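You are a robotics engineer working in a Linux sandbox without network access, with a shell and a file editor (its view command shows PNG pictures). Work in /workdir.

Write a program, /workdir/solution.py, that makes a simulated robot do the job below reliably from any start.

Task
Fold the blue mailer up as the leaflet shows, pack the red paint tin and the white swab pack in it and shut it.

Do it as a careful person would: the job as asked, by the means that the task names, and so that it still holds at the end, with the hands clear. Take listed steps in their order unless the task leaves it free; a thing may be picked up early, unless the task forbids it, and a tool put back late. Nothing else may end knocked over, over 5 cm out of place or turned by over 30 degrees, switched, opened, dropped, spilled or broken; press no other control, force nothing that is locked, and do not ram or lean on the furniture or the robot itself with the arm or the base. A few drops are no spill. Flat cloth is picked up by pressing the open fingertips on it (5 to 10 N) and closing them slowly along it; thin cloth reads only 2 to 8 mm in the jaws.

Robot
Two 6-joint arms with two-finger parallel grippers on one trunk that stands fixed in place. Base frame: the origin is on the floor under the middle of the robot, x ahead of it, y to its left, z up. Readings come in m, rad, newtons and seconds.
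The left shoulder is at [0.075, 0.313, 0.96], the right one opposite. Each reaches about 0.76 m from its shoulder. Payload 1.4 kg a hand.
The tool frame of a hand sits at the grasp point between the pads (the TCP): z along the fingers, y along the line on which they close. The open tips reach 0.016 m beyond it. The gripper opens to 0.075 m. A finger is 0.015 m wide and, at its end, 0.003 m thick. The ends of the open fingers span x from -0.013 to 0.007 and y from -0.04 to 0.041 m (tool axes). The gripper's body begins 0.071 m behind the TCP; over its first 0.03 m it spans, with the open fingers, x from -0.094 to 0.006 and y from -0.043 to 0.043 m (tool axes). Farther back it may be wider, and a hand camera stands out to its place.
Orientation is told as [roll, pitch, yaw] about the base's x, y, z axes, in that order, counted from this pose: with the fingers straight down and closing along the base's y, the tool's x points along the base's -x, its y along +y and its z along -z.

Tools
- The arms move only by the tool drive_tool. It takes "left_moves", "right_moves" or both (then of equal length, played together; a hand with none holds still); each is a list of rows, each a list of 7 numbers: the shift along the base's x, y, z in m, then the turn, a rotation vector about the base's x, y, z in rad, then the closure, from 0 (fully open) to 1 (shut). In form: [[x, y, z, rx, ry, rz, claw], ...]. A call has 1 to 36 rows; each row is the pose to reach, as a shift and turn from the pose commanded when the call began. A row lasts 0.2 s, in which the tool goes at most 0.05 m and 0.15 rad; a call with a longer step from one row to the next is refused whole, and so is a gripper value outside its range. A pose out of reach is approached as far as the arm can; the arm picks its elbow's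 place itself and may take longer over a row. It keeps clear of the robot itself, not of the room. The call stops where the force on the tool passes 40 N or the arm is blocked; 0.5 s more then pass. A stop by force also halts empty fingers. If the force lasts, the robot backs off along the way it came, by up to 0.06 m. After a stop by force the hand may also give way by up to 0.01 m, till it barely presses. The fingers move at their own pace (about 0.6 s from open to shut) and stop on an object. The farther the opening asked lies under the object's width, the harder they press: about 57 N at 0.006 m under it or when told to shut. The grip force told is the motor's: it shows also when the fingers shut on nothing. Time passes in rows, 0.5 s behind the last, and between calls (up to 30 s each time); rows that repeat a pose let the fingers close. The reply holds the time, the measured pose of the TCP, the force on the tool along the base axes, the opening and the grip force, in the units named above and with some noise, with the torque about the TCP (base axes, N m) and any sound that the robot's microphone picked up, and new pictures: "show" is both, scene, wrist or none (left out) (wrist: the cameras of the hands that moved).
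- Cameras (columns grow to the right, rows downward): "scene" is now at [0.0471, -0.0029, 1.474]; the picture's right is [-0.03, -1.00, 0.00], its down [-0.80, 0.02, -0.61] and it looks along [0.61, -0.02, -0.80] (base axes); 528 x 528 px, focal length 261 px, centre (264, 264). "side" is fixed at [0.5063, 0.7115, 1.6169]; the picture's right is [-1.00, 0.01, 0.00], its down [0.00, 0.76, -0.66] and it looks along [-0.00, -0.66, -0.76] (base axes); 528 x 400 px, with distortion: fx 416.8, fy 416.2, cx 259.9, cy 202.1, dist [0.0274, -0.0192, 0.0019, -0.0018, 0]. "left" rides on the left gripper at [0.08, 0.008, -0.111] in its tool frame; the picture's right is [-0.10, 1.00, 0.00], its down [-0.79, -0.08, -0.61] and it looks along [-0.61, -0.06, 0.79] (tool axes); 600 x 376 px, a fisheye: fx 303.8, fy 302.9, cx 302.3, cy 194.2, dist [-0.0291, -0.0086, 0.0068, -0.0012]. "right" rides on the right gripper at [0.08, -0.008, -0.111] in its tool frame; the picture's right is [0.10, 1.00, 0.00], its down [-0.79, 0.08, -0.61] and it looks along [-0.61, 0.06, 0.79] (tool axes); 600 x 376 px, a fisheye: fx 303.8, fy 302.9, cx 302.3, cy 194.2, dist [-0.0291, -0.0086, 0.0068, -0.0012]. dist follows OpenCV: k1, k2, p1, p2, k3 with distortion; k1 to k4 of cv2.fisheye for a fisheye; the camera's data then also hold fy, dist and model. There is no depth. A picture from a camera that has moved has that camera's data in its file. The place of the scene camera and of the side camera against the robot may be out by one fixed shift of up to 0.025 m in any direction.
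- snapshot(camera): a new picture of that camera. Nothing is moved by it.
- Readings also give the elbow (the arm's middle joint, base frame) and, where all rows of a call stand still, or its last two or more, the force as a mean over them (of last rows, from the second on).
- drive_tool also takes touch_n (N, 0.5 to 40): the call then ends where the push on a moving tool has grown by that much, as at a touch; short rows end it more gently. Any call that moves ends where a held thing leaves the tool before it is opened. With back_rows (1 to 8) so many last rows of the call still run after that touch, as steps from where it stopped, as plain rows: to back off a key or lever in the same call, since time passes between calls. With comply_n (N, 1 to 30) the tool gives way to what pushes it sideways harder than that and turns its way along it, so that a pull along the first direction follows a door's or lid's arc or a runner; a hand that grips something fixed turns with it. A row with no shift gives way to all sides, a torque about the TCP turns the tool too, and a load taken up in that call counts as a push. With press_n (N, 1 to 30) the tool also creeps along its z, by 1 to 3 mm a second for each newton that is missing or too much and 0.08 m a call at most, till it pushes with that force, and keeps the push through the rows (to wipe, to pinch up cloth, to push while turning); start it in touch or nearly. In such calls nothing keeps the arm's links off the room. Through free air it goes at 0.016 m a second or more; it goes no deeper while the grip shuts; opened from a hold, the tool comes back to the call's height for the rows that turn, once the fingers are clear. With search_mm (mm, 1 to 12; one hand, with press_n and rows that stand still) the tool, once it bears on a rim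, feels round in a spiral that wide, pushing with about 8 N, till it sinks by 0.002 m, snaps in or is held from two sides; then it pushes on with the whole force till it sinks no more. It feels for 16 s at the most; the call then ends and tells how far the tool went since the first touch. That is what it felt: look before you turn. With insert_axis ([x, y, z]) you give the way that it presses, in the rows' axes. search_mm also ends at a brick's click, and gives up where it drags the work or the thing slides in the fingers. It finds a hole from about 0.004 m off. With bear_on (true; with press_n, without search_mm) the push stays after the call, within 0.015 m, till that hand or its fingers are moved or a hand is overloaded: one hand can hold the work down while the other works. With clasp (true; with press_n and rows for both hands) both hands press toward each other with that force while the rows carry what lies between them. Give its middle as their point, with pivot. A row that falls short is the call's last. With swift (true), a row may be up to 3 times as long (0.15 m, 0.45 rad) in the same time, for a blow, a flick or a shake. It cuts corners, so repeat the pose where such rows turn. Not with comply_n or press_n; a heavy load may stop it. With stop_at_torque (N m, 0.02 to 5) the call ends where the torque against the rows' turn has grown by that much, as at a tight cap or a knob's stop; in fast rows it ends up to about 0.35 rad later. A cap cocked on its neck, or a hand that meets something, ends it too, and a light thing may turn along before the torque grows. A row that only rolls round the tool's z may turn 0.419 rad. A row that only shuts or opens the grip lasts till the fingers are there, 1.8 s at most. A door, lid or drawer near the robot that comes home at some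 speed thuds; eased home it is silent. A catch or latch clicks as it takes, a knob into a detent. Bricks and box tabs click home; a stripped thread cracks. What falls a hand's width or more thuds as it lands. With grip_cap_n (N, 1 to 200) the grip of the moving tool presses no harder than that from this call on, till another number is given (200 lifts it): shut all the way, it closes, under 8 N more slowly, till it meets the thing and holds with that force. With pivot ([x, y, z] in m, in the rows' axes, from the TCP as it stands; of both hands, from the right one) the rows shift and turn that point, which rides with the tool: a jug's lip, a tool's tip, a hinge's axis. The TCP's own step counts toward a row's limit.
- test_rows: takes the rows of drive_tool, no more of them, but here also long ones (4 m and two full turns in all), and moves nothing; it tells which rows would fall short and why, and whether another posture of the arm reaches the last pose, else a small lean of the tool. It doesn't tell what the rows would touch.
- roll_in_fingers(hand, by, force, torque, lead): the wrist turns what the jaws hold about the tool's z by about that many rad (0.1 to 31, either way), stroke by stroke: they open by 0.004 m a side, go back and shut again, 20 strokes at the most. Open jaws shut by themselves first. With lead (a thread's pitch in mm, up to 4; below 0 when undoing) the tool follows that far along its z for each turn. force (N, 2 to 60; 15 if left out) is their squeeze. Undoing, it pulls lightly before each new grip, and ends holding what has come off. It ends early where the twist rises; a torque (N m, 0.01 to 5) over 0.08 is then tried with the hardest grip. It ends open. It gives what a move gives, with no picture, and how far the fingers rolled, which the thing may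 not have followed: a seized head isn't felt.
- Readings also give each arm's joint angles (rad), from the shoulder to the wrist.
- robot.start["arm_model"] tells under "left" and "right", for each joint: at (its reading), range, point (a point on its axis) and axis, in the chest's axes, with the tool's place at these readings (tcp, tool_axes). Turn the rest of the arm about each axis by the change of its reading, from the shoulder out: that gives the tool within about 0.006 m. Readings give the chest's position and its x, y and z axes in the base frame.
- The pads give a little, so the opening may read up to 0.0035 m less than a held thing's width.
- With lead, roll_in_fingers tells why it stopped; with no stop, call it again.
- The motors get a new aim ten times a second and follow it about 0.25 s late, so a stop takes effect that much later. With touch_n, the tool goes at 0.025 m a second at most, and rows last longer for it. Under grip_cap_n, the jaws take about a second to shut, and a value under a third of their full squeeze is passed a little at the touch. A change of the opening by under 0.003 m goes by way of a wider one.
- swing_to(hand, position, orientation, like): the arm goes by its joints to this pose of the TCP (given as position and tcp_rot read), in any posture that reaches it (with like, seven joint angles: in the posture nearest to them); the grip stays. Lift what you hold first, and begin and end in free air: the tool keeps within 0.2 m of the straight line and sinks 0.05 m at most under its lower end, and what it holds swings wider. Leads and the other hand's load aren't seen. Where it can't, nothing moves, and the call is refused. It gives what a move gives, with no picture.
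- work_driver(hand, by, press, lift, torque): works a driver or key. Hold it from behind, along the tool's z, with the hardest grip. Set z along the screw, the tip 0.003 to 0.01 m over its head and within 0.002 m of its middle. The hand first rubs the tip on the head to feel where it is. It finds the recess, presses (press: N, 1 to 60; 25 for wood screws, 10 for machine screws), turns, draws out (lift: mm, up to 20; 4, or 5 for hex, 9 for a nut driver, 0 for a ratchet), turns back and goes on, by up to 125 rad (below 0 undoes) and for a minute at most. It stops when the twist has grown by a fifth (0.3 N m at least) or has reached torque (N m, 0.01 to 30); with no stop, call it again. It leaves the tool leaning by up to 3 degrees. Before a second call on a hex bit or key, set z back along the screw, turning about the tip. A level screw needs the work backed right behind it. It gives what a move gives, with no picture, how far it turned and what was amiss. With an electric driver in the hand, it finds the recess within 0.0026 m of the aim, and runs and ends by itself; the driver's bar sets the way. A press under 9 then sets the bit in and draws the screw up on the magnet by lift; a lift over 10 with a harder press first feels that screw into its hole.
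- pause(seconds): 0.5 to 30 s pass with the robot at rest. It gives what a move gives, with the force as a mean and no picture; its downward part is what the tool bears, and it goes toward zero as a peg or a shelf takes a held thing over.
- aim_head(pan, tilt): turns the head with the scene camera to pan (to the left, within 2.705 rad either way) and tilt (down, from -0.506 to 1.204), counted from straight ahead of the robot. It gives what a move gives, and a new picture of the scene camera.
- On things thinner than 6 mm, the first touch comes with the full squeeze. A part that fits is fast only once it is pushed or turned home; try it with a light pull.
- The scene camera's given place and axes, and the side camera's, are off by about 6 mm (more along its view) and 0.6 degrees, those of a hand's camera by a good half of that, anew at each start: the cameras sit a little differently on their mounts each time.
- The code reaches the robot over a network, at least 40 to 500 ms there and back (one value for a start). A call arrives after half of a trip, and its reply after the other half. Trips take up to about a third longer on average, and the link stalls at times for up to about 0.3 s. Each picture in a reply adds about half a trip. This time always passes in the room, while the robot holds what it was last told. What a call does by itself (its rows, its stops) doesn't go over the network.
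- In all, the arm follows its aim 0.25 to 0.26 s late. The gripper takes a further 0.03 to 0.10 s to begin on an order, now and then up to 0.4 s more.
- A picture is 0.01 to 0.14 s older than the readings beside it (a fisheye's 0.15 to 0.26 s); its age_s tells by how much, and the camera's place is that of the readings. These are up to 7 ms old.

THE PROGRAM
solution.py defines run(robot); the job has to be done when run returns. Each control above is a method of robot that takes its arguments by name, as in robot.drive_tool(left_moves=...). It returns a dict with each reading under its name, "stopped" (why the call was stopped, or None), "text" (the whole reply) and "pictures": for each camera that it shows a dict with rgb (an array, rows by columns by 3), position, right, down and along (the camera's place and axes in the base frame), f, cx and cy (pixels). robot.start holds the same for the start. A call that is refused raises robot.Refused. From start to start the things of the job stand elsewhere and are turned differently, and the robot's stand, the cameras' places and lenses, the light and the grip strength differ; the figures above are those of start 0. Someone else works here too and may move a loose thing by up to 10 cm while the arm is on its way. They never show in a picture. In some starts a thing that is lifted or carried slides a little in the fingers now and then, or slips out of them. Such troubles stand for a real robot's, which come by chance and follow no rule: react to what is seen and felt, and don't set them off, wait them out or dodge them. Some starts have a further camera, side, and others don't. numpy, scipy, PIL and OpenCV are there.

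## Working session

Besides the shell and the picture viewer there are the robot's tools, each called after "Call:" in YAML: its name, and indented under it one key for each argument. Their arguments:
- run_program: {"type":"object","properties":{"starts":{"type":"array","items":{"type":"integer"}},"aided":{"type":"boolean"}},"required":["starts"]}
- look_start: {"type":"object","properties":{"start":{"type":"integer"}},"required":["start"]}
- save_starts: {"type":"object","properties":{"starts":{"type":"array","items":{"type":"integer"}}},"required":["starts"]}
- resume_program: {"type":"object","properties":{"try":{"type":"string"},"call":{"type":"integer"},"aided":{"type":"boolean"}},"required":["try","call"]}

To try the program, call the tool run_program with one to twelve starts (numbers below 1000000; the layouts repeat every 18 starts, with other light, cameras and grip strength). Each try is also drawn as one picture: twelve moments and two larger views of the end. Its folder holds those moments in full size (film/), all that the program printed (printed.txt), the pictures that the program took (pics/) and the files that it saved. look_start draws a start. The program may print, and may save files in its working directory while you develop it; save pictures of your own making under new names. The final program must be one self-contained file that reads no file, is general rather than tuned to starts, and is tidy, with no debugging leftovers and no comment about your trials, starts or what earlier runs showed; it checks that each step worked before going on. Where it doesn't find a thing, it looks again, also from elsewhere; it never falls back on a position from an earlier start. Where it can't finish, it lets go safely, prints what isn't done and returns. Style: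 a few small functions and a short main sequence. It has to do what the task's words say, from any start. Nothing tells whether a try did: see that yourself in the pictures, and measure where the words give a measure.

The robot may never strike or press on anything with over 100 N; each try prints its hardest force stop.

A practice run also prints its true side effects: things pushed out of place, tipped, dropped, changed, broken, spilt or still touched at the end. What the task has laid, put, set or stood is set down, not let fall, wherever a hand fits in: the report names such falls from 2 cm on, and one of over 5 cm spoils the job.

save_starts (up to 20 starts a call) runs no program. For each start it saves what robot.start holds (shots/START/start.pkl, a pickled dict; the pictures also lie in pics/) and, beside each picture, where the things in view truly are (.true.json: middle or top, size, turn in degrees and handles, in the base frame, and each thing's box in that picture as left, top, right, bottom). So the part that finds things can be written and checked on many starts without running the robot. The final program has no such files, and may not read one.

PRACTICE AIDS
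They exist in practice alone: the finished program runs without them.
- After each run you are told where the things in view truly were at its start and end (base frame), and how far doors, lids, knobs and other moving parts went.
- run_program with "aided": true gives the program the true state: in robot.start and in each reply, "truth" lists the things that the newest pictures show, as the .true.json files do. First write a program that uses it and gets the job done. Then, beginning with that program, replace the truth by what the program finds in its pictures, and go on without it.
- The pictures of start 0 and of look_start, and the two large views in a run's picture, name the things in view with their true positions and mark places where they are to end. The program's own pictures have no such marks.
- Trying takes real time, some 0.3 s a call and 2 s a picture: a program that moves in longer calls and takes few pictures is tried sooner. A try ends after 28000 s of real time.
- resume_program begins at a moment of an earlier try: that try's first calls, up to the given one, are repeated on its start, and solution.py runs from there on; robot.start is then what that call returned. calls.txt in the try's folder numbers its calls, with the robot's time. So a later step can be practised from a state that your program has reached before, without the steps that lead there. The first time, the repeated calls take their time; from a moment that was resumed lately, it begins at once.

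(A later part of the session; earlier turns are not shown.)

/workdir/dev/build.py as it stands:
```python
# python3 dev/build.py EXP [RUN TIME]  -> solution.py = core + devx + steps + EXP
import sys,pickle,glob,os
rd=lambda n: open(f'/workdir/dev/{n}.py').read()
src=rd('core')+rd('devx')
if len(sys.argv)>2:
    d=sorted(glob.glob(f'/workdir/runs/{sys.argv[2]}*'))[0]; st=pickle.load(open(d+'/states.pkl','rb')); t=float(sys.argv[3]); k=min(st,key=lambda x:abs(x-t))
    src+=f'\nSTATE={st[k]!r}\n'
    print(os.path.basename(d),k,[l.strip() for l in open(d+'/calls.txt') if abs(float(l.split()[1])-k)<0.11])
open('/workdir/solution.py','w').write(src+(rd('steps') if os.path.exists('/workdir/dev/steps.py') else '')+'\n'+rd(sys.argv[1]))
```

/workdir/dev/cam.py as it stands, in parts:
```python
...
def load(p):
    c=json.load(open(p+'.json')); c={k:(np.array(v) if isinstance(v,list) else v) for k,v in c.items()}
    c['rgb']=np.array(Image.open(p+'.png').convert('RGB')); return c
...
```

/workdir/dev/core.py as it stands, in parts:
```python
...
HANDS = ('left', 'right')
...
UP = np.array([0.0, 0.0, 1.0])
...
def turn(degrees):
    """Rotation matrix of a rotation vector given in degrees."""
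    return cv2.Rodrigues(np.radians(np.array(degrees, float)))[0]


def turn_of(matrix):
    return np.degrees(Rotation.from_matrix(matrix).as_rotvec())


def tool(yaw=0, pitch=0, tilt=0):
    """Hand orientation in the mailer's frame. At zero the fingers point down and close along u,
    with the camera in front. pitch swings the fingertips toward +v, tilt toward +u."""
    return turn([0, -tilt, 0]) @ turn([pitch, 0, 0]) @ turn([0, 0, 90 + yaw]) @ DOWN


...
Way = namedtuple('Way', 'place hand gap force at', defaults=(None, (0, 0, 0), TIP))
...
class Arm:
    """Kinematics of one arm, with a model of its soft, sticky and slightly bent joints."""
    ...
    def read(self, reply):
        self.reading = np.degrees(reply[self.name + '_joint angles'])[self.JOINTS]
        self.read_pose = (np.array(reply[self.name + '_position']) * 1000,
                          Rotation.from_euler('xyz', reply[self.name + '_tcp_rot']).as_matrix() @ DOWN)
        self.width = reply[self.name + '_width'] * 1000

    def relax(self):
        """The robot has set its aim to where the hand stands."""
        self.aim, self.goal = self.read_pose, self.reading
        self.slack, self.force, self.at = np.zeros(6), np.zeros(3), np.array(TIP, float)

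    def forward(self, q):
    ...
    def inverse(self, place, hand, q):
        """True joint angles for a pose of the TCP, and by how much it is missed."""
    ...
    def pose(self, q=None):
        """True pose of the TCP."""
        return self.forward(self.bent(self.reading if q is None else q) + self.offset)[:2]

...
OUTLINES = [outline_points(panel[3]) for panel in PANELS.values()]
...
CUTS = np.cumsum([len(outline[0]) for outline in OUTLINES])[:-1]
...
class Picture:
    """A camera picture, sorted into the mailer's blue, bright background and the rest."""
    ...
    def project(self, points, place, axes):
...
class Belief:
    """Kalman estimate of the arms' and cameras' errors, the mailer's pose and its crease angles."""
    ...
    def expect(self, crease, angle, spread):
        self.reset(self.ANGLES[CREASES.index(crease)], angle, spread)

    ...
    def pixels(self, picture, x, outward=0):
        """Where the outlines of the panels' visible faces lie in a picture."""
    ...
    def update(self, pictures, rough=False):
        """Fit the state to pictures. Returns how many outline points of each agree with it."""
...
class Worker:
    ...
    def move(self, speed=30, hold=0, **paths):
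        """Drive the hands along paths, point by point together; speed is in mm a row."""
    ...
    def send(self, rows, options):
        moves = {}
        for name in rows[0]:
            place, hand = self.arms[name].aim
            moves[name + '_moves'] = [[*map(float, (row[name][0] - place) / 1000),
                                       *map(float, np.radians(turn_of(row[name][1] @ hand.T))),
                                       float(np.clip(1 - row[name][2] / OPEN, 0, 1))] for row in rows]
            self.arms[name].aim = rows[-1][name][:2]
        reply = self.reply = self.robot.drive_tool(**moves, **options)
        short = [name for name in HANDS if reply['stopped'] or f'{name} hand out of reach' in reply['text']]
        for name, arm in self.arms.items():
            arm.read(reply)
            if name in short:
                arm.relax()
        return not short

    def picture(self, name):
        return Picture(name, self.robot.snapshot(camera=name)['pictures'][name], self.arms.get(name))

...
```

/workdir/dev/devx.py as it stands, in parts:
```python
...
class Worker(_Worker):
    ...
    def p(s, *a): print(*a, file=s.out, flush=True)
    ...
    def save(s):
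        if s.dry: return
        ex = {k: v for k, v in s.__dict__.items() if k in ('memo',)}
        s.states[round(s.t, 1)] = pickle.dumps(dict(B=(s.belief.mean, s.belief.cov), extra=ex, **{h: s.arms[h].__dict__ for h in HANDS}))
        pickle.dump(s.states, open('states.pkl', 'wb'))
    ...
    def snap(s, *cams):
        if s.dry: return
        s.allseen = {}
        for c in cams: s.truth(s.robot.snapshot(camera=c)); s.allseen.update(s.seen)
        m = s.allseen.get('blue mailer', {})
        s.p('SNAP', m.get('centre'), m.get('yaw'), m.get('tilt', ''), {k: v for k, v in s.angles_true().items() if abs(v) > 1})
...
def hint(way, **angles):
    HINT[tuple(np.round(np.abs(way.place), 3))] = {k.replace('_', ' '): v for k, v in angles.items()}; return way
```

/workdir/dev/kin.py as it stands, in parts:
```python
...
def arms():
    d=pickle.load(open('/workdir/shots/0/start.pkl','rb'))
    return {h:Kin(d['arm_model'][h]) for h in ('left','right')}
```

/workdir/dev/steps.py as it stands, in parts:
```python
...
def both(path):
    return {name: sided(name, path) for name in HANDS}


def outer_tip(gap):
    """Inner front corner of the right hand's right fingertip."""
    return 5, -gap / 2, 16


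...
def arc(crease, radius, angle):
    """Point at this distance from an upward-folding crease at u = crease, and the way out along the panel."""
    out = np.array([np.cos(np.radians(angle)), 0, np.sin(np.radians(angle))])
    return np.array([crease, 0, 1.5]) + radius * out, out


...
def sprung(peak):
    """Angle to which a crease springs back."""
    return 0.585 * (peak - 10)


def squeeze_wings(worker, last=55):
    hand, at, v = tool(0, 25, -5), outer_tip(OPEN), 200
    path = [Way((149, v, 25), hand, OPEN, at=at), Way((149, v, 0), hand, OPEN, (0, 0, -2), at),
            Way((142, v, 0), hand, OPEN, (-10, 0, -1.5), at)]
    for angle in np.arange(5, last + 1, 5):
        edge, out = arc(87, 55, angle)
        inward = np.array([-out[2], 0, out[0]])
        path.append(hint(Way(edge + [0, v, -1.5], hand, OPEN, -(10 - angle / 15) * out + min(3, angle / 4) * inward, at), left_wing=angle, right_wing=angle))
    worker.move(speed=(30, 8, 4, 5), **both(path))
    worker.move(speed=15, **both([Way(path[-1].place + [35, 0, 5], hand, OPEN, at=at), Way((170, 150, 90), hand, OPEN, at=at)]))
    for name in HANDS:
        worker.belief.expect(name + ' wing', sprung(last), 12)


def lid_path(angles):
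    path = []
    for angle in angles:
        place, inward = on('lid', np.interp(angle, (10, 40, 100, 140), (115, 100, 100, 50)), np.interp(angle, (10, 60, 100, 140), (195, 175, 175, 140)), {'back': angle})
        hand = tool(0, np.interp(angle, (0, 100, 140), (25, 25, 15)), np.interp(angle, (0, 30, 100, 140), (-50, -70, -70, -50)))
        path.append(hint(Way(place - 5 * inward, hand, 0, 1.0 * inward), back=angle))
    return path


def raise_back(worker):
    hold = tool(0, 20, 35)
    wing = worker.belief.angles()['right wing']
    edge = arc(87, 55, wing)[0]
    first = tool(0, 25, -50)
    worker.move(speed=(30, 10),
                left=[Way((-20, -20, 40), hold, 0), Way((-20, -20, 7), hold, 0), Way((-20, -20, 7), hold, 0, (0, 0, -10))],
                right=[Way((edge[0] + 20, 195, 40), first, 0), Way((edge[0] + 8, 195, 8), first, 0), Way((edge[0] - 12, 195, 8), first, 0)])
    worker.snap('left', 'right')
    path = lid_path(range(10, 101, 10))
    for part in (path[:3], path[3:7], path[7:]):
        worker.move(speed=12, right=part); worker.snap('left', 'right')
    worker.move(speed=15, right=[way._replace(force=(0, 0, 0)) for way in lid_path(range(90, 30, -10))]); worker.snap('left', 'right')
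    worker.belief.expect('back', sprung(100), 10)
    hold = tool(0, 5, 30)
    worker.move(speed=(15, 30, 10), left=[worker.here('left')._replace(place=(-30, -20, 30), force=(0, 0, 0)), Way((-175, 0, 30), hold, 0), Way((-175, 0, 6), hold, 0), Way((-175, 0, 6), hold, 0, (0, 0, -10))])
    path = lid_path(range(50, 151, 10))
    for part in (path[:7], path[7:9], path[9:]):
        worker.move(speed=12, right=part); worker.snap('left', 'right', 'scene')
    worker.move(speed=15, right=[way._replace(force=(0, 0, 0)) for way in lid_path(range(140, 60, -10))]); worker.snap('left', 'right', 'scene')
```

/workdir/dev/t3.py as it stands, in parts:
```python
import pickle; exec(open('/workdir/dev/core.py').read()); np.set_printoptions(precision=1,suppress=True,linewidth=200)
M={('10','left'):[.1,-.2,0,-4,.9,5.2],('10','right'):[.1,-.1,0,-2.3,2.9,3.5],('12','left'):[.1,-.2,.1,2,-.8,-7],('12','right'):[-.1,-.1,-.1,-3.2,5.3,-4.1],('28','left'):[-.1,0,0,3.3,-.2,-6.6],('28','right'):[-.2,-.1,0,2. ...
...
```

```bash
cd /workdir; python3 - <<'E'
s=open('dev/core.py').read()
old=s[s.index("        short = [name for name in HANDS if reply['stopped']"):s.index("    def picture(self, name):")]
new='''        short = bool(reply['stopped']) or 'out of reach' in reply['text']
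        for arm in self.arms.values():
            arm.read(reply)
            if short:
                arm.relax()
        return not short

    def settle(self):
        """With both hands in free air, take out what is left between the aims and the hands."""
        for arm in self.arms.values():
            (p0, r0), (p1, r1) = arm.forward(arm.goal)[:2], arm.forward(arm.reading)[:2]
            if np.linalg.norm(p1 - p0) > 3.5:
                arm.aim, arm.goal = (arm.aim[0] + p1 - p0, r1 @ r0.T @ arm.aim[1]), arm.reading

'''
s=s.replace(old,new); open('dev/core.py','w').write(s)
s=open('dev/steps.py').read()
old=s[s.index('def squeeze_wings'):s.index('def lid_path')]
new='''def squeeze_wings(worker, last=55):
    gap, v = 36, 200
    hand, at = tool(0, 20, -10), outer_tip(gap)
    worker.move(speed=(30, 8), hold=1, **both([Way((148, v, 20), hand, gap, at=at), Way((148, v, 0), hand, gap, (0, 0, -4), at)]))
    worker.snap('left', 'right')
    worker.move(speed=3, hold=1, **both([Way((142, v, 0), hand, gap, (-11, 0, -4), at)]))
    worker.snap('left', 'right')
    path = []
    for angle in np.arange(0, last + 1, 5):
        edge, out = arc(87, 55, angle)
        inward = np.array([-out[2], 0, out[0]])
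        path.append(hint(Way(edge + [0, v, -1.5], hand, gap, -(10 - angle / 15) * out + min(2, angle / 4) * inward, at), left_wing=angle, right_wing=angle))
    worker.move(speed=5, **both(path))
    worker.snap('left', 'right')
    worker.move(speed=15, **both([Way(path[-1].place + [35, 0, 5], hand, gap, at=at), Way((170, 150, 90), hand, gap, at=at)]))
    for name in HANDS:
        worker.belief.expect(name + ' wing', sprung(last), 12)


'''
s=s.replace(old,new).replace("hold = tool(0, 20, 35)","hold = tool(-70, 15, 15)").replace("hold = tool(0, 5, 30)","hold = tool(-60, 10, 15)")
open('dev/steps.py','w').write(s)
E
python3 dev/build.py e7 019 17.6; python3 dev/dry.py 10 c | grep -v "^leg.*} \[r [a-z]*/right wing -\?[0-9]*\]$" | cut -c1-200 | head -20;  python3 dev/dry.py 10 c x=285 | grep  "plate\|joint\|MISS" | cut -c1-200 | head; python3 dev/dry.py 10 x=390
```

```text
019_start10 17.6 ['8 17.6 s drive_tool']
time 40
leg 3 {'l': [-142, 200, 0], 'r': [142, 200, 0]} {} [l tip/left wing -3] [r tip/right wing -3]
leg 4 {'l': [-142, 200, 0], 'r': [142, 200, 0]} {'left wing': 0, 'right wing': 0} [l tip/left wing -3] [r tip/right wing -3]
leg 5 {'l': [-142, 200, 5], 'r': [142, 200, 5]} {'left wing': 5, 'right wing': 5} [l tip/left wing -3] [r tip/right wing -3]
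leg 6 {'l': [-141, 200, 10], 'r': [141, 200, 10]} {'left wing': 10, 'right wing': 10} [l tip/left wing -3] [r tip/right wing -3]
leg 30 {'r': [100, 45, 117]} {'back': 100} [r finger/right wing 4] [l body/lid 2]
leg 44 {'r': [100, 86, 115]} {'back': 80} [r finger/right wing -4] [l finger/left wing 0] [l body/left wing 0]
leg 45 {'r': [100, 66, 118]} {'back': 90} [l body/left wing -9] [r finger/right wing -1]
leg 46 {'r': [100, 45, 117]} {'back': 100} [l finger/left wing -1] [l body/left wing -13] [r finger/right wing 4]
leg 47 {'r': [88, 28, 105]} {'back': 110} [l body/left wing -13] [r finger/right wing 2] [l finger/left wing -2]
leg 48 {'r': [75, 15, 90]} {'back': 120} [l finger/left wing -1] [l body/left wing -13] [r finger/right wing -0] [r tip/lid -3] [r tip/right wing -3] [r finger/lid 2]
leg 49 {'r': [62, 6, 74]} {'back': 130} [l body/left wing 1] [r tip/lid -3] [r finger/lid -1] [r finger/right wing -1]
leg 50 {'r': [50, 1, 59]} {'back': 140} [r finger/lid 2] [r finger/right wing 3]
leg 51 {'r': [50, -8, 48]} {'back': 150} [r finger/lid 5]
leg 52 {'r': [50, 1, 59]} {'back': 140} [r finger/lid 4]
leg 53 {'r': [62, 6, 74]} {'back': 130} [r finger/lid -1] [r finger/right wing -1]
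leg 54 {'r': [75, 15, 90]} {'back': 120} [l body/left wing -8] [r tip/lid -3] [r finger/lid 1] [r finger/right wing -1] [r tip/right wing -3]
leg 55 {'r': [88, 28, 105]} {'back': 110} [l finger/left wing -2] [l body/left wing -13] [r finger/right wing 1]
leg 56 {'r': [100, 45, 117]} {'back': 100} [l finger/left wing -13] [l body/left wing -13] [r finger/right wing 4]
leg 57 {'r': [100, 66, 118]} {'back': 90} [l finger/left wing -1] [l body/left wing -13] [r finger/right wing 2]
leg 18 {'l': [-20, -20, 40], 'r': [156, 195, 40]} {} [l plate 7]
leg 19 {'l': [-20, -20, 7], 'r': [144, 195, 8]} {} [l plate 7]
leg 20 {'l': [-20, -20, 7], 'r': [124, 195, 8]} {} [l plate 7] [r finger/right wing -2]
leg 21 {'r': [115, 194, 19]} {'back': 10} [l plate 7] [r finger/right wing -2]
leg 22 {'r': [110, 185, 41]} {'back': 20} [l plate 7] [r finger/right wing -3]
leg 23 {'r': [105, 173, 60]} {'back': 30} [l plate 7] [r finger/right wing -3]
leg 24 {'r': [100, 158, 76]} {'back': 40} [l plate 7] [r finger/right wing -8]
leg 25 {'r': [100, 141, 89]} {'back': 50} [l plate 7] [r finger/right wing -8]
leg 26 {'r': [100, 123, 99]} {'back': 60} [l plate 7] [r finger/right wing -8]
leg 27 {'r': [100, 105, 108]} {'back': 70} [l plate 7] [r finger/right wing -7]
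time 40
```

```bash
cd /workdir; sed -i 's/hold = tool(-60, 10, 15)/hold = tool(-10, 0, 45)/; s/Way((-175, 0, 30)/Way((-180, 10, 30)/; s/Way((-175, 0, 6)/Way((-180, 10, 6)/g' dev/steps.py; python3 dev/build.py e7 019 17.6; python3 dev/dry.py 10 c | grep "\[l " | cut -c1-200 | tail -n +5 | head
```

```text
019_start10 17.6 ['8 17.6 s drive_tool']
leg 30 {'r': [100, 45, 117]} {'back': 100} [r finger/right wing 4] [l body/lid 2]
```

Call:
resume_program:
  try: "019_start10"
  call: 10
  aided: true

```text
start 10: the program ran to its end; ended at 100 s after 45 calls; force stops 1, the hardest at 51 N; side effects: kit box left inner is still touched; picture: runs/024_start10/film.png
truly, at the start (base frame, m): blue mailer middle [0.344, -0.004, 0.741], turned -76.0 degrees; red paint tin middle [0.382, 0.308, 0.749], turned 156.0 degrees; blue mailer inside top [0.348, -0.003, 0.743], turned -76.0 degrees; white swab pack middle [0.27, -0.332, 0.75], turned -10.0 degrees; blue mailer right wall top middle [0.385, -0.166, 0.741], turned to 0.0 degrees (shut 90.0, open 0.0); blue mailer right inner wall middle [0.394, -0.2, 0.741], turned to 0.0 degrees (shut 90.0, open 0.0); blue mailer right outer wall middle [0.376, -0.131, 0.741], turned to -0.0 degrees (shut 90.0, open 0.0); blue mailer right front ear middle [0.287, -0.144, 0.741], turned to -0.0 degrees (shut 90.0, open 0.0); blue mailer right back ear middle [0.461, -0.1, 0.741], turned to 0.0 degrees (shut 90.0, open 0.0); blue mailer left front ear middle [0.227, 0.091, 0.741], turned to -0.0 degrees (shut 90.0, open 0.0); blue mailer left outer wall middle [0.312, 0.123, 0.741], turned to -0.0 degrees (shut 90.0, open 0.0); blue mailer left wall top middle [0.303, 0.157, 0.741], turned to 0.0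 degrees (shut 90.0, open 0.0); blue mailer front wall middle [0.256, -0.027, 0.741], turned to 0.0 degrees (shut 90.0, open 0.0); blue mailer left inner wall middle [0.294, 0.192, 0.741], turned to 0.0 degrees (shut 90.0, open 0.0); blue mailer left back ear middle [0.402, 0.135, 0.741], turned to 0.0 degrees (shut 90.0, open 0.0); blue mailer back wall middle [0.433, 0.018, 0.741], turned to -0.0 degrees (shut 90.0, open 0.0)
truly, at the end (base frame, m): blue mailer middle [0.322, -0.03, 0.742], turned -84.0 degrees; red paint tin middle [0.382, 0.308, 0.749], turned 156.0 degrees; blue mailer inside top [0.326, -0.029, 0.743], turned -84.0 degrees; white swab pack middle [0.27, -0.332, 0.75], turned -10.0 degrees; blue mailer left inner wall middle [0.302, 0.171, 0.741], turned to 0.1 degrees (shut 90.0, open 0.0); blue mailer left wall top middle [0.306, 0.136, 0.741], turned to -0.1 degrees (shut 90.0, open 0.0); blue mailer left outer wall middle [0.309, 0.101, 0.741], turned to -0.0 degrees (shut 90.0, open 0.0); blue mailer right back ear middle [0.424, -0.142, 0.742], turned to 0.3 degrees (shut 90.0, open 0.0); blue mailer right lid wing middle [0.514, -0.123, 0.742], turned to -0.0 degrees (shut 90.0, open 0.0); blue mailer left front ear middle [0.22, 0.082, 0.742], turned to 0.1 degrees (shut 90.0, open 0.0); blue mailer left back ear middle [0.4, 0.1, 0.742], turned to 0.1 degrees (shut 90.0, open 0.0); blue mailer back wall middle [0.413, -0.021, 0.742], turned to -0.0 degrees (shut 90.0, open 0.0); blue mailer lid middle [0.503, -0.012, 0.742], turned to -0.0 degrees (shut 90.0, open 0.0); blue mailer right outer wall middle [0.335, -0.16, 0.742], turned to -0.0 degrees (shut 90.0, open 0.0); blue mailer right wall top middle [0.339, -0.196, 0.742],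 turned to 0.0 degrees (shut 90.0, open 0.0); blue mailer right inner wall middle [0.342, -0.231, 0.742], turned to 0.0 degrees (shut 90.0, open 0.0)
truly, parts that move: blue mailer right wall top turns from 90 (shut) to 0 (open) degrees: 0 at the start, 0 to 0 on the way, 0 at the end; blue mailer right inner wall turns from 90 (shut) to 0 (open) degrees: 0 at the start, 0 to 0 on the way, 0 at the end; blue mailer right outer wall turns from 90 (shut) to 0 (open) degrees: -0 at the start, -0 to 0.1 on the way, -0 at the end; blue mailer right front ear turns from 90 (shut) to 0 (open) degrees: -0 at the start, -0 to -0 on the way, 0 at the end; blue mailer right back ear turns from 90 (shut) to 0 (open) degrees: 0 at the start, 0 to 0.4 on the way, 0.3 at the end; blue mailer left front ear turns from 90 (shut) to 0 (open) degrees: -0 at the start, -0 to 0.1 on the way, 0.1 at the end; blue mailer left outer wall turns from 90 (shut) to 0 (open) degrees: -0 at the start, -0 to -0 on the way, -0 at the end; blue mailer left wall top turns from 90 (shut) to 0 (open) degrees: 0 at the start, -0.1 to 0 on the way, -0.1 at the end
```

```bash
cd /workdir; cat $(ls -d runs/* | tail -1)/out.txt | cut -c1-260
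```

```text
t=22.5 l at [-152.8  191.4   -0.2] err [-4.8 -8.6 -0.2] F [ 0.1  1.4 -9.5] w36.0 
t=22.5 r at [150.9 172.4 -45.7] err [  2.9 -27.5 -45.8] F [ 0.6 -5.7  1.8] w36.0 MISS 3
SNAP [0.344, -0.004, 0.741] -76.0 0 {}
t=26.6 l at [-55.7 186.   17.6] err [0. 0. 0.] F [ 0.2 -0.5  0.5] w36.0 
t=26.6 r at [ 26.4 178.2  -4.8] err [0. 0. 0.] F [ 0.9 -4.9  1.4] w36.0 
   >> stopped in row 4 (right hand): the arm was blocked; the commanded pose is now the measured one []
SNAP [0.34, -0.027, 0.742] -82.0 0 {}
t=37.0 l at [-85.5 189.6  33.5] err [ 33.  -10.3 -11.6] F [-0.4 -0.   2.3] w36.0 
t=37.0 r at [ 70.3 159.8   5.3] err [-49.7 -29.2 -38.2] F [ 0.4  1.  -2. ] w36.0 MISS 63
t=43.6 l at [-89.9 187.5  40.3] err [ 28.7 -12.4  -4.7] F [ 1.6  1.4 -0.6] w36.0 
t=43.6 r at [ 74.4 184.5  53.2] err [-45.6  -4.4   9.7] F [-1.3  8.7  0. ] w36.0 
SNAP [0.323, -0.03, 0.742] -84.0 0 {}
t=48.0 l at [-137.4  192.9   58.5] err [0. 0. 0.] F [1.3 1.5 0.2] w36.0 
t=48.0 r at [136.9 161.8  25.7] err [0. 0. 0.] F [ 0.4  5.5 -3.4] w35.9 MISS 331
   >> stopped in row 10 (right hand): the force on the tool passed its limit at 51 N (the readings are from after the stop); the commanded pose is now the measured one []
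LOOK ('left', 'right') [12, 6] [343.2 -11.6 741.7 -76.6] true [0.323, -0.03, 0.742] -84.0 lw=51/0.1 rw=17/-0.0
t=56.2 l at [-19.2 -20.3   6.9] err [ 0.7 -0.3 -0.2] F [ -1.    1.2 -14.1] w0.0 
t=56.2 r at [128.7 195.9   3.7] err [ 1.2  0.7 -4.4] F [-1.7 -4.4  0.4] w0.0 
SNAP [0.322, -0.03, 0.741] -84.0 0 {}
t=60.0 r at [104.1 166.2  47. ] err [ -0.9  -7.  -12.9] F [-1.3 -5.1  2.2] w0.0 
SNAP [0.322, -0.03, 0.741] -84.0 0 {}
t=64.1 r at [97.4 95.1 91.2] err [ -2.6  -9.7 -17.2] F [1.5 1.5 0.5] w0.0 
SNAP [0.322, -0.03, 0.741] -84.0 0 {}
t=67.7 r at [97.6 35.8 99.2] err [ -2.4  -9.5 -17.7] F [-0.3 -2.3  2. ] w0.0 
SNAP [0.322, -0.03, 0.741] -84.0 0 {}
t=72.7 r at [100.4 153.   62.8] err [  0.4  -5.3 -13.5] F [-0.   4.  -0.8] w0.0 
SNAP [0.322, -0.03, 0.741] -84.0 0 {}
t=79.3 l at [-181.6    9.2    5.8] err [-1.6 -0.8 -0.2] F [  0.6  -0.4 -15.5] w0.0 
t=83.3 r at [86.3 17.1 85.8] err [ -1.2 -11.4 -18.8] F [-0.1 -1.   2.6] w0.0 
SNAP [0.322, -0.03, 0.742] -84.0 0 {}
t=87.4 r at [62.7 -3.5 57.3] err [  0.2  -9.9 -17.2] F [-0.7  1.6 -0.6] w0.0 
SNAP [0.322, -0.03, 0.742] -84.0 0 {}
t=91.6 r at [ 51.3 -18.5  27.7] err [  1.3 -10.7 -20.1] F [-0.1  0.9 -1.7] w0.0 
SNAP [0.322, -0.03, 0.742] -84.0 0 {}
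t=97.8 r at [100.5 101.2  94.1] err [  0.5  -3.6 -14.3] F [ 1.8  4.2 -0.9] w0.0 
SNAP [0.322, -0.03, 0.742] -84.0 0 {}
```

```bash
cd /workdir; python3 dev/mon.py last 4 0.7 left@0:2 right@0:2; python3 - <<'E'
import pickle,numpy as np
np.set_printoptions(precision=1,suppress=True)
st=pickle.load(open('runs/024_start10/states.pkl','rb'))
for t in list(st)[:2]:
    d=pickle.loads(st[t])
    for h in ('left','right'):
        a=d[h]; print(t,h,'read',a['reading'],'goal',a['goal'],'off',a['offset'],'pos',a['read_pose'][0],'aim',a['aim'][0])
print(a['range'].T)
E
```

```text
22.5 left read [ 12.3  42.1 100.2  15.1  88.3  30.3] goal [12.4 42.6 99.7 13.4 88.3 30.3] off [-2.6  0.6 -0.   1.4  2.2 -0.9] pos [494.6 177.5 762.6] aim [485.6 179.4 740.9]
22.5 right read [19.2 87.2 21.6 63.1 82.1  6.5] goal [19.2 86.6 13.2 66.  82.1  6.7] off [ 3.6 -0.7  0.4 -6.9  0.   1.6] pos [ 546.7 -100.6  709. ] aim [559.  -97.6 724.8]
26.6 left read [17.4 43.2 97.8  9.5 78.6 34.1] goal [17.4 43.2 97.8  9.5 78.6 34.1] off [-2.6  0.6 -0.   1.4  2.2 -0.9] pos [504.6 100.8 779.7] aim [504.6 100.8 779.7]
26.6 right read [26.1 84.7 20.9 60.3 70.8 10.3] goal [26.1 84.7 20.9 60.3 70.8 10.3] off [ 3.6 -0.7  0.4 -6.9  0.   1.6] pos [525.8  -2.8 744.5] aim [525.8  -2.8 744.5]
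[[-148.  -88.    2.  -88.    2. -118.]
 [ 173.  118.  175.   88.  178.  118.]]
```

View /workdir/pics/a.png

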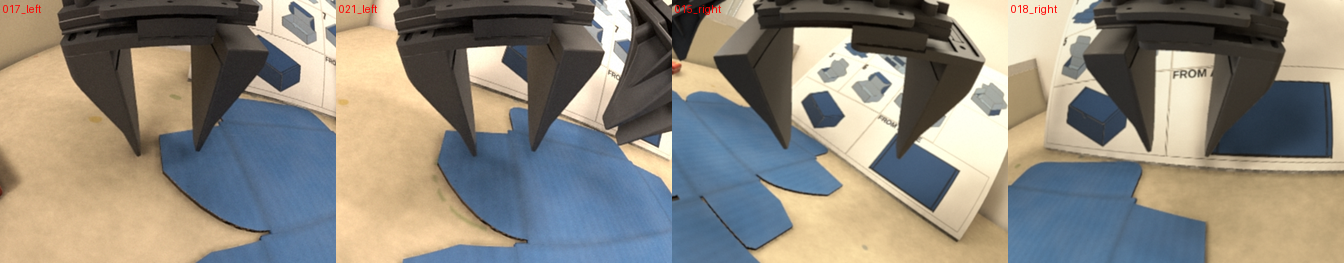

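```bash
cd /workdir; ls runs/024_start10/pics | grep -v json | sed -n 1,30p | tr '\n' ' '; for f in runs/024_start10/pics/0{17_left,18_right,20_right,22_right}.json; do python3 -c "
import json,sys; d=json.load(open('$f')); print('$f'[-14:],d['position'],d['along'],d.get('age_s'))" 2>/dev/null; done; sed -n 9,16p runs/024_start10/calls.txt; ls runs/024_start10/film
```

```text
015_right.png 017_left.png 018_right.png 021_left.png 022_right.png 027_left.png 028_right.png 030_left.png 031_right.png 035_left.png 036_right.png 038_left.png 039_right.png 042_left.png 043_right.png 046_left.png 047_right.png 049_left.png 051_right.png 055_left.png 056_right.png 058_scene.png 060_left.png 061_right.png 062_scene.png 064_left.png 065_right.png 066_scene.png 068_left.png 069_right.png /017_left.json [0.3802, 0.1716, 0.838] [0.851, 0.0504, -0.5227] 0.176
018_right.json [0.4604, -0.1456, 0.8034] [0.6401, 0.3264, -0.6956] 0.23
022_right.json [0.4469, -0.075, 0.8272] [0.6113, 0.535, -0.5832] 0.229
9 18.1 s snapshot
10 19.0 s snapshot
11 22.5 s drive_tool
12 23.0 s snapshot
13 23.8 s snapshot
14 26.6 s drive_tool
15 27.2 s snapshot
16 27.9 s snapshot
00_18s.png
01_24s.png
02_44s.png
03_49s.png
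04_61s.png
05_68s.png
06_79s.png
07_85s.png
08_89s.png
09_94s.png
10_100s.png
11_100s.png
```

```bash
cd /workdir; cat > dev/ov.py <<'E'
# overlay of the true flat blank with the reported camera pose
import sys,json,numpy as np,cv2
from PIL import Image
exec(open('/workdir/dev/core.py').read())
out=[]
for f in sys.argv[4:]:
    d=json.load(open(f+'.json')); d['rgb']=np.array(Image.open(f+'.png').convert('RGB')); p=Picture('x',d); im=d['rgb'].copy()
    R=turn(float(sys.argv[3])*UP+[0,0,0]); o=np.array([float(sys.argv[1]),float(sys.argv[2]),743])
    for pts,_,_ in OUTLINES:
        px=p.project(pts@R.T+o,p.place,p.axes); cv2.polylines(im,[px.astype(np.int32)],True,(255,0,0),1)
    out.append(im[::-1,::-1])
Image.fromarray(np.hstack(out)).save('/workdir/pics/a.png')
E
python3 dev/ov.py 344 -4 -76 runs/024_start10/pics/017_left runs/024_start10/pics/018_right
```

```text
(no output)
```

View /workdir/pics/a.png

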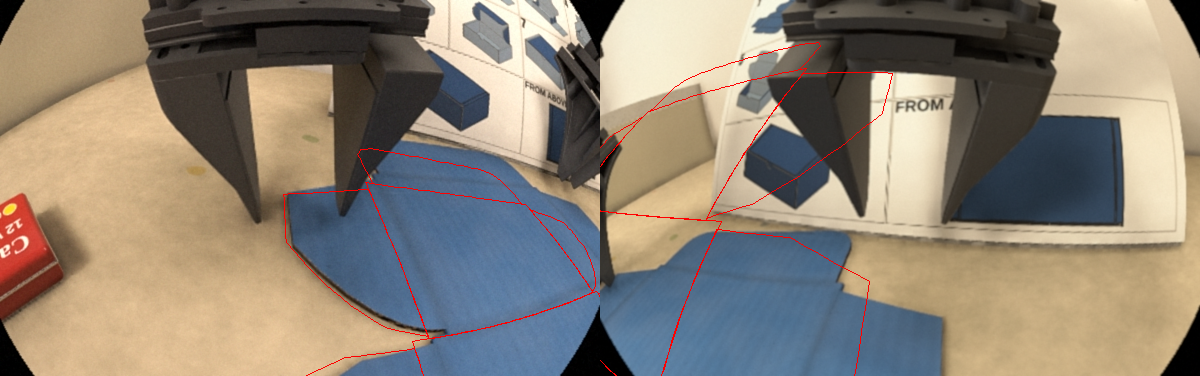

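```bash
cd /workdir; python3 - <<'E'
import json,numpy as np,cv2
from PIL import Image
from scipy.optimize import least_squares
exec(open('/workdir/dev/core.py').read())
np.set_printoptions(precision=2,suppress=True)
f='runs/024_start10/pics/018_right'; d=json.load(open(f+'.json')); d['rgb']=np.array(Image.open(f+'.png').convert('RGB')); p=Picture('x',d)
px=np.array([(942,318),(841,291),(843,284),(849,240),(688,236),(655,268)],float); px=np.c_[599-(px[:,0]-600),375-px[:,1]]
P=np.array([(142,215,0),(87,231,0),(87,239,0),(78,290,0),(-70,294,0),(-84,239,0)],float)@turn(-76*UP).T+[344,-4,743]
r=least_squares(lambda x:(p.project(P,p.place+x[:3],p.axes@turn(x[3:]).T)-px).ravel(),np.r_[0,0,30,0,-10,0.]); print(r.x,r.fun, p.place)
E
python3 dev/mon.py last 3 0.8 right@2:5
```

```text
[ 23.43  39.98  56.58   3.65 -21.88  -5.39] [-0.94  3.73 -0.11 -4.47 -0.6  -2.15  4.57  1.16 -6.34  1.54  3.26  0.64] [ 460.4 -145.6  803.4]
```

View /workdir/runs/024_start10/film/01_24s.png

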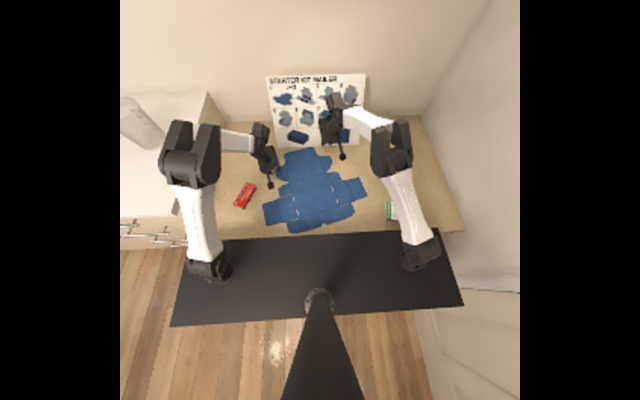

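```bash
cd /workdir; python3 - <<'E'
import json,numpy as np,cv2,pickle
exec(open('/workdir/dev/core.py').read())
np.set_printoptions(precision=1,suppress=True)
st=pickle.load(open('runs/024_start10/states.pkl','rb')); d=pickle.loads(st[22.5])
a=Arm.__new__(Arm); a.__dict__.update(d['right'])
p,R=a.read_pose; print('read',p,'FK',a.forward(a.reading)[0], turn_of(a.forward(a.reading)[1]@R.T))
print('points',a.forward(a.reading)[2]); print('pose',a.pose()[0])
cam=np.array([460.4,-145.6,803.4]); S=turn([3.65,-21.88,-5.39]); pt=cam+[23.4,40,56.6]+S@(p-cam); print('true tcp',pt)
off=a.offset; a.offset=np.zeros(6); print(a.inverse(pt,S@R,np.array([20,60,60,40,85,5.])), a.reading, off)
print('aimq',a.inverse(*a.aim,np.array([20,60,60,40,85,5.])))
print('zero',a.zero, a.points, a.axes, a.tcp)
E
```

```text
read [ 546.7 -100.6  709. ] FK [ 546.9 -100.9  708.8] [-0.1 -0.1  0. ]
points [[  60.  -299.8  918.9]
 [  78.9 -293.2  959.8]
 [ 327.9 -206.5  972.7]
 [ 565.1 -123.9  950.6]
 [ 612.  -107.6  882.8]
 [ 578.1 -114.3  842.7]]
pose [556.4 -60.  704.5]
true tcp [602.5 -65.6 808. ]
(array([22.1, 63.9, 48.7, 37. , 88.8, 12.8]), np.float64(0.0005543164720604222)) [19.2 87.2 21.6 63.1 82.1  6.5] [ 3.6 -0.7  0.4 -6.9  0.   1.6]
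aimq (array([19. , 88.7, 14.9, 65.6, 82. ,  7. ]), np.float64(0.016618679252834553))
zero [17.5 15.4 92.5 72.1 89.5 17.3] [[  60.  -299.8  918.9]
 [  79.1 -293.8  959.8]
 [ 145.9 -272.7 1214.3]
 [ 385.8 -197.1 1196.3]
 [ 423.6 -185.2 1122.3]
 [ 385.9 -196.8 1087. ]] [[ 0.   0.   1. ]
 [-0.3  1.   0. ]
 [-0.3  1.   0. ]
 [-0.3  1.   0. ]
 [-1.  -0.3 -0. ]
 [-0.   0.  -1. ]] [ 341.7 -195.8  956.1]
```

```bash
cd /workdir; python3 - <<'E'
import json,numpy as np,cv2,pickle,glob
from PIL import Image
exec(open('/workdir/dev/core.py').read())
np.set_printoptions(precision=1,suppress=True)
st=pickle.load(open('runs/024_start10/states.pkl','rb')); out=[]
for t,f,pose in ((22.5,'018_right',(344,-4,-76)),(26.6,'022_right',(340,-27,-82)),(43.6,'028_right',(323,-30,-84)),(56.2,'036_right',(322,-30,-84))):
    d=pickle.loads(st[t]); a=Arm.__new__(Arm); a.__dict__.update(d['right']); B=Belief(); B.mean,B.cov=d['B']
    B0=pickle.loads(st[22.5])['B'][0]; B.mean=B0.copy(); B.mean[Belief.POSE[[0,1,3]]]+=np.array(pose)-(344,-4,-76)
    f='runs/024_start10/pics/'+f; D=json.load(open(f+'.json')); D['rgb']=np.array(Image.open(f+'.png').convert('RGB')); p=Picture('right',D,a); im=D['rgb'].copy()
    for px in np.split(B.pixels(p,B.mean),CUTS): cv2.polylines(im,[px.astype(np.int32)],True,(255,0,0),1)
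    print(t,a.reading,(p.place-a.read_pose[0])@a.read_pose[1]); out.append(cv2.resize(im[::-1,::-1],None,fx=.8,fy=.8))
Image.fromarray(np.vstack([np.hstack(out[:2]),np.hstack(out[2:])])).save('/workdir/pics/a.png')
E
```

```text
22.5 [19.2 87.2 21.6 63.1 82.1  6.5] [  81.7   -8.4 -107.9]
26.6 [26.1 84.7 20.9 60.3 70.8 10.3] [  79.1   -8.1 -109.4]
43.6 [25.3 73.  29.4 61.2 78.1 10.9] [  83.4   -9.1 -107.9]
56.2 [ 6.9 70.5 62.4 24.  42.7 16.2] [  80.4   -8.2 -109.9]
```

View /workdir/pics/a.png

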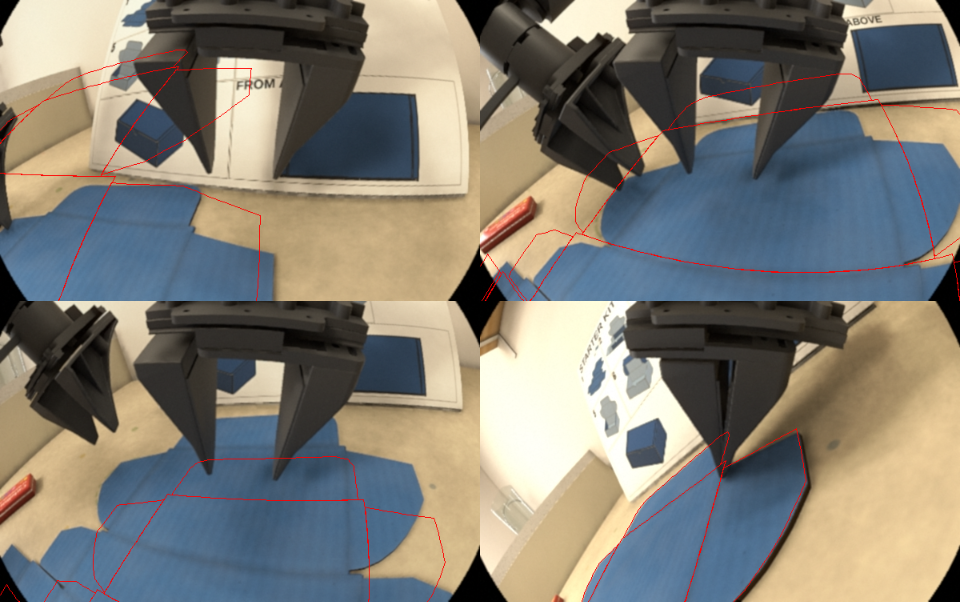

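```bash
cd /workdir; python3 - <<'E'
import json,glob,numpy as np
for n in range(18):
    T={}
    for f in glob.glob(f'shots/{n}/pics/*.true.json'):
        d=json.load(open(f)); T.update({x['name']:x for x in (d['things'] if isinstance(d,dict) else d)})
    m=T['blue mailer']; s=f"{n:2d} m {m['centre'][0]:.3f} {m['centre'][1]:6.3f} {m['yaw']:5.0f}"
    for k,yb in (('red paint tin',.3),('white swab pack',-.3)):
        t=T.get(k)
        if t:
            c=np.array(t['centre'][:2]); d=c-m['centre'][:2]; rad=c-[.06,yb]
            s+=f" | {c[0]:.2f} {c[1]:5.2f} yaw{t['yaw']:5.0f} d({d[0]:5.2f},{d[1]:5.2f}) r={np.hypot(*rad):.2f} rel{(t['yaw']-np.degrees(np.arctan2(rad[1],rad[0]))+90)%180-90:4.0f}"
    print(s)
print([k for k in T if 'mailer' not in k], T['red paint tin'])
E
```

```text
 0 m 0.447  0.069   -67 | 0.64  0.34 yaw  -39 d( 0.20, 0.28) r=0.58 rel -43 | 0.67 -0.35 yaw   31 d( 0.22,-0.42) r=0.61 rel  36
 1 m 0.432 -0.026  -100 | 0.64  0.21 yaw -156 d( 0.20, 0.23) r=0.58 rel  33 | 0.40 -0.40 yaw  -31 d(-0.03,-0.38) r=0.35 rel -14
 2 m 0.433  0.067   -72 | 0.68  0.33 yaw    3 d( 0.25, 0.26) r=0.62 rel   1 | 0.56 -0.30 yaw -104 d( 0.13,-0.36) r=0.50 rel  76
 3 m 0.437  0.057   -86 | 0.53  0.41 yaw  172 d( 0.09, 0.35) r=0.48 rel -21 | 0.57 -0.28 yaw  108 d( 0.13,-0.34) r=0.51 rel -74
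 4 m 0.381 -0.094  -108 | 0.50  0.19 yaw  -19 d( 0.12, 0.29) r=0.46 rel  -5 | 0.54 -0.48 yaw   26 d( 0.16,-0.39) r=0.51 rel  46
 5 m 0.426 -0.192  -102 | 0.59  0.19 yaw  -26 d( 0.16, 0.38) r=0.54 rel -14 | 0.51 -0.47 yaw  -49 d( 0.09,-0.28) r=0.48 rel -28
 6 m 0.393  0.061   -81 | 0.44  0.38 yaw    3 d( 0.04, 0.32) r=0.39 rel  -9 | 0.31 -0.24 yaw  136 d(-0.08,-0.30) r=0.26 rel -58
 7 m 0.330 -0.050  -125 | 0.36  0.31 yaw  -61 d( 0.03, 0.36) r=0.30 rel -63 | 0.57 -0.32 yaw  -64 d( 0.24,-0.27) r=0.51 rel -62
 8 m 0.309  0.053   -67 | 0.38  0.38 yaw  141 d( 0.07, 0.32) r=0.33 rel -52 | 0.31 -0.28 yaw  136 d(-0.00,-0.33) r=0.25 rel -49
 9 m 0.291  0.026  -127 | 0.37  0.34 yaw  151 d( 0.08, 0.31) r=0.31 rel -36 | 0.26 -0.28 yaw   14 d(-0.04,-0.30) r=0.20 rel   7
10 m 0.344 -0.004   -76 | 0.38  0.31 yaw  156 d( 0.04, 0.31) r=0.32 rel -25 | 0.27 -0.33 yaw  -10 d(-0.07,-0.33) r=0.21 rel  -1
11 m 0.296 -0.025   -75 | 0.35  0.33 yaw  -66 d( 0.05, 0.36) r=0.29 rel -72 | 0.41 -0.36 yaw  127 d( 0.12,-0.33) r=0.36 rel -44
12 m 0.438 -0.028   -88 | 0.34  0.25 yaw -107 d(-0.10, 0.28) r=0.28 rel  83 | 0.57 -0.42 yaw -169 d( 0.14,-0.39) r=0.53 rel  24
13 m 0.439 -0.055   -84 | 0.59  0.31 yaw  -91 d( 0.15, 0.37) r=0.53 rel  88 | 0.62 -0.37 yaw -122 d( 0.18,-0.32) r=0.56 rel  65
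14 m 0.465 -0.042  -116 | 0.67  0.20 yaw  139 d( 0.20, 0.24) r=0.62 rel -31 | 0.63 -0.44 yaw -149 d( 0.17,-0.40) r=0.59 rel  45
15 m 0.284 -0.054   -54 | 0.44  0.27 yaw -134 d( 0.16, 0.33) r=0.38 rel  50 | 0.26 -0.41 yaw -158 d(-0.03,-0.36) r=0.23 rel  51
16 m 0.321 -0.111   -84 | 0.44  0.13 yaw   76 d( 0.12, 0.24) r=0.42 rel -80 | 0.33 -0.42 yaw  -56 d( 0.01,-0.31) r=0.30 rel -33
17 m 0.404 -0.054   -72 | 0.49  0.29 yaw   42 d( 0.09, 0.35) r=0.43 rel  43 | 0.53 -0.42 yaw   75 d( 0.13,-0.37) r=0.49 rel  89
['red paint tin', 'white swab pack'] {'name': 'red paint tin', 'centre': [0.49, 0.293, 0.749], 'size': [0.12, 0.052, 0.019], 'yaw': 42.0, 'tilt': 0, 'foot_top_z': [0.74, 0.759], 'box': [409, 157, 477, 228]}
```

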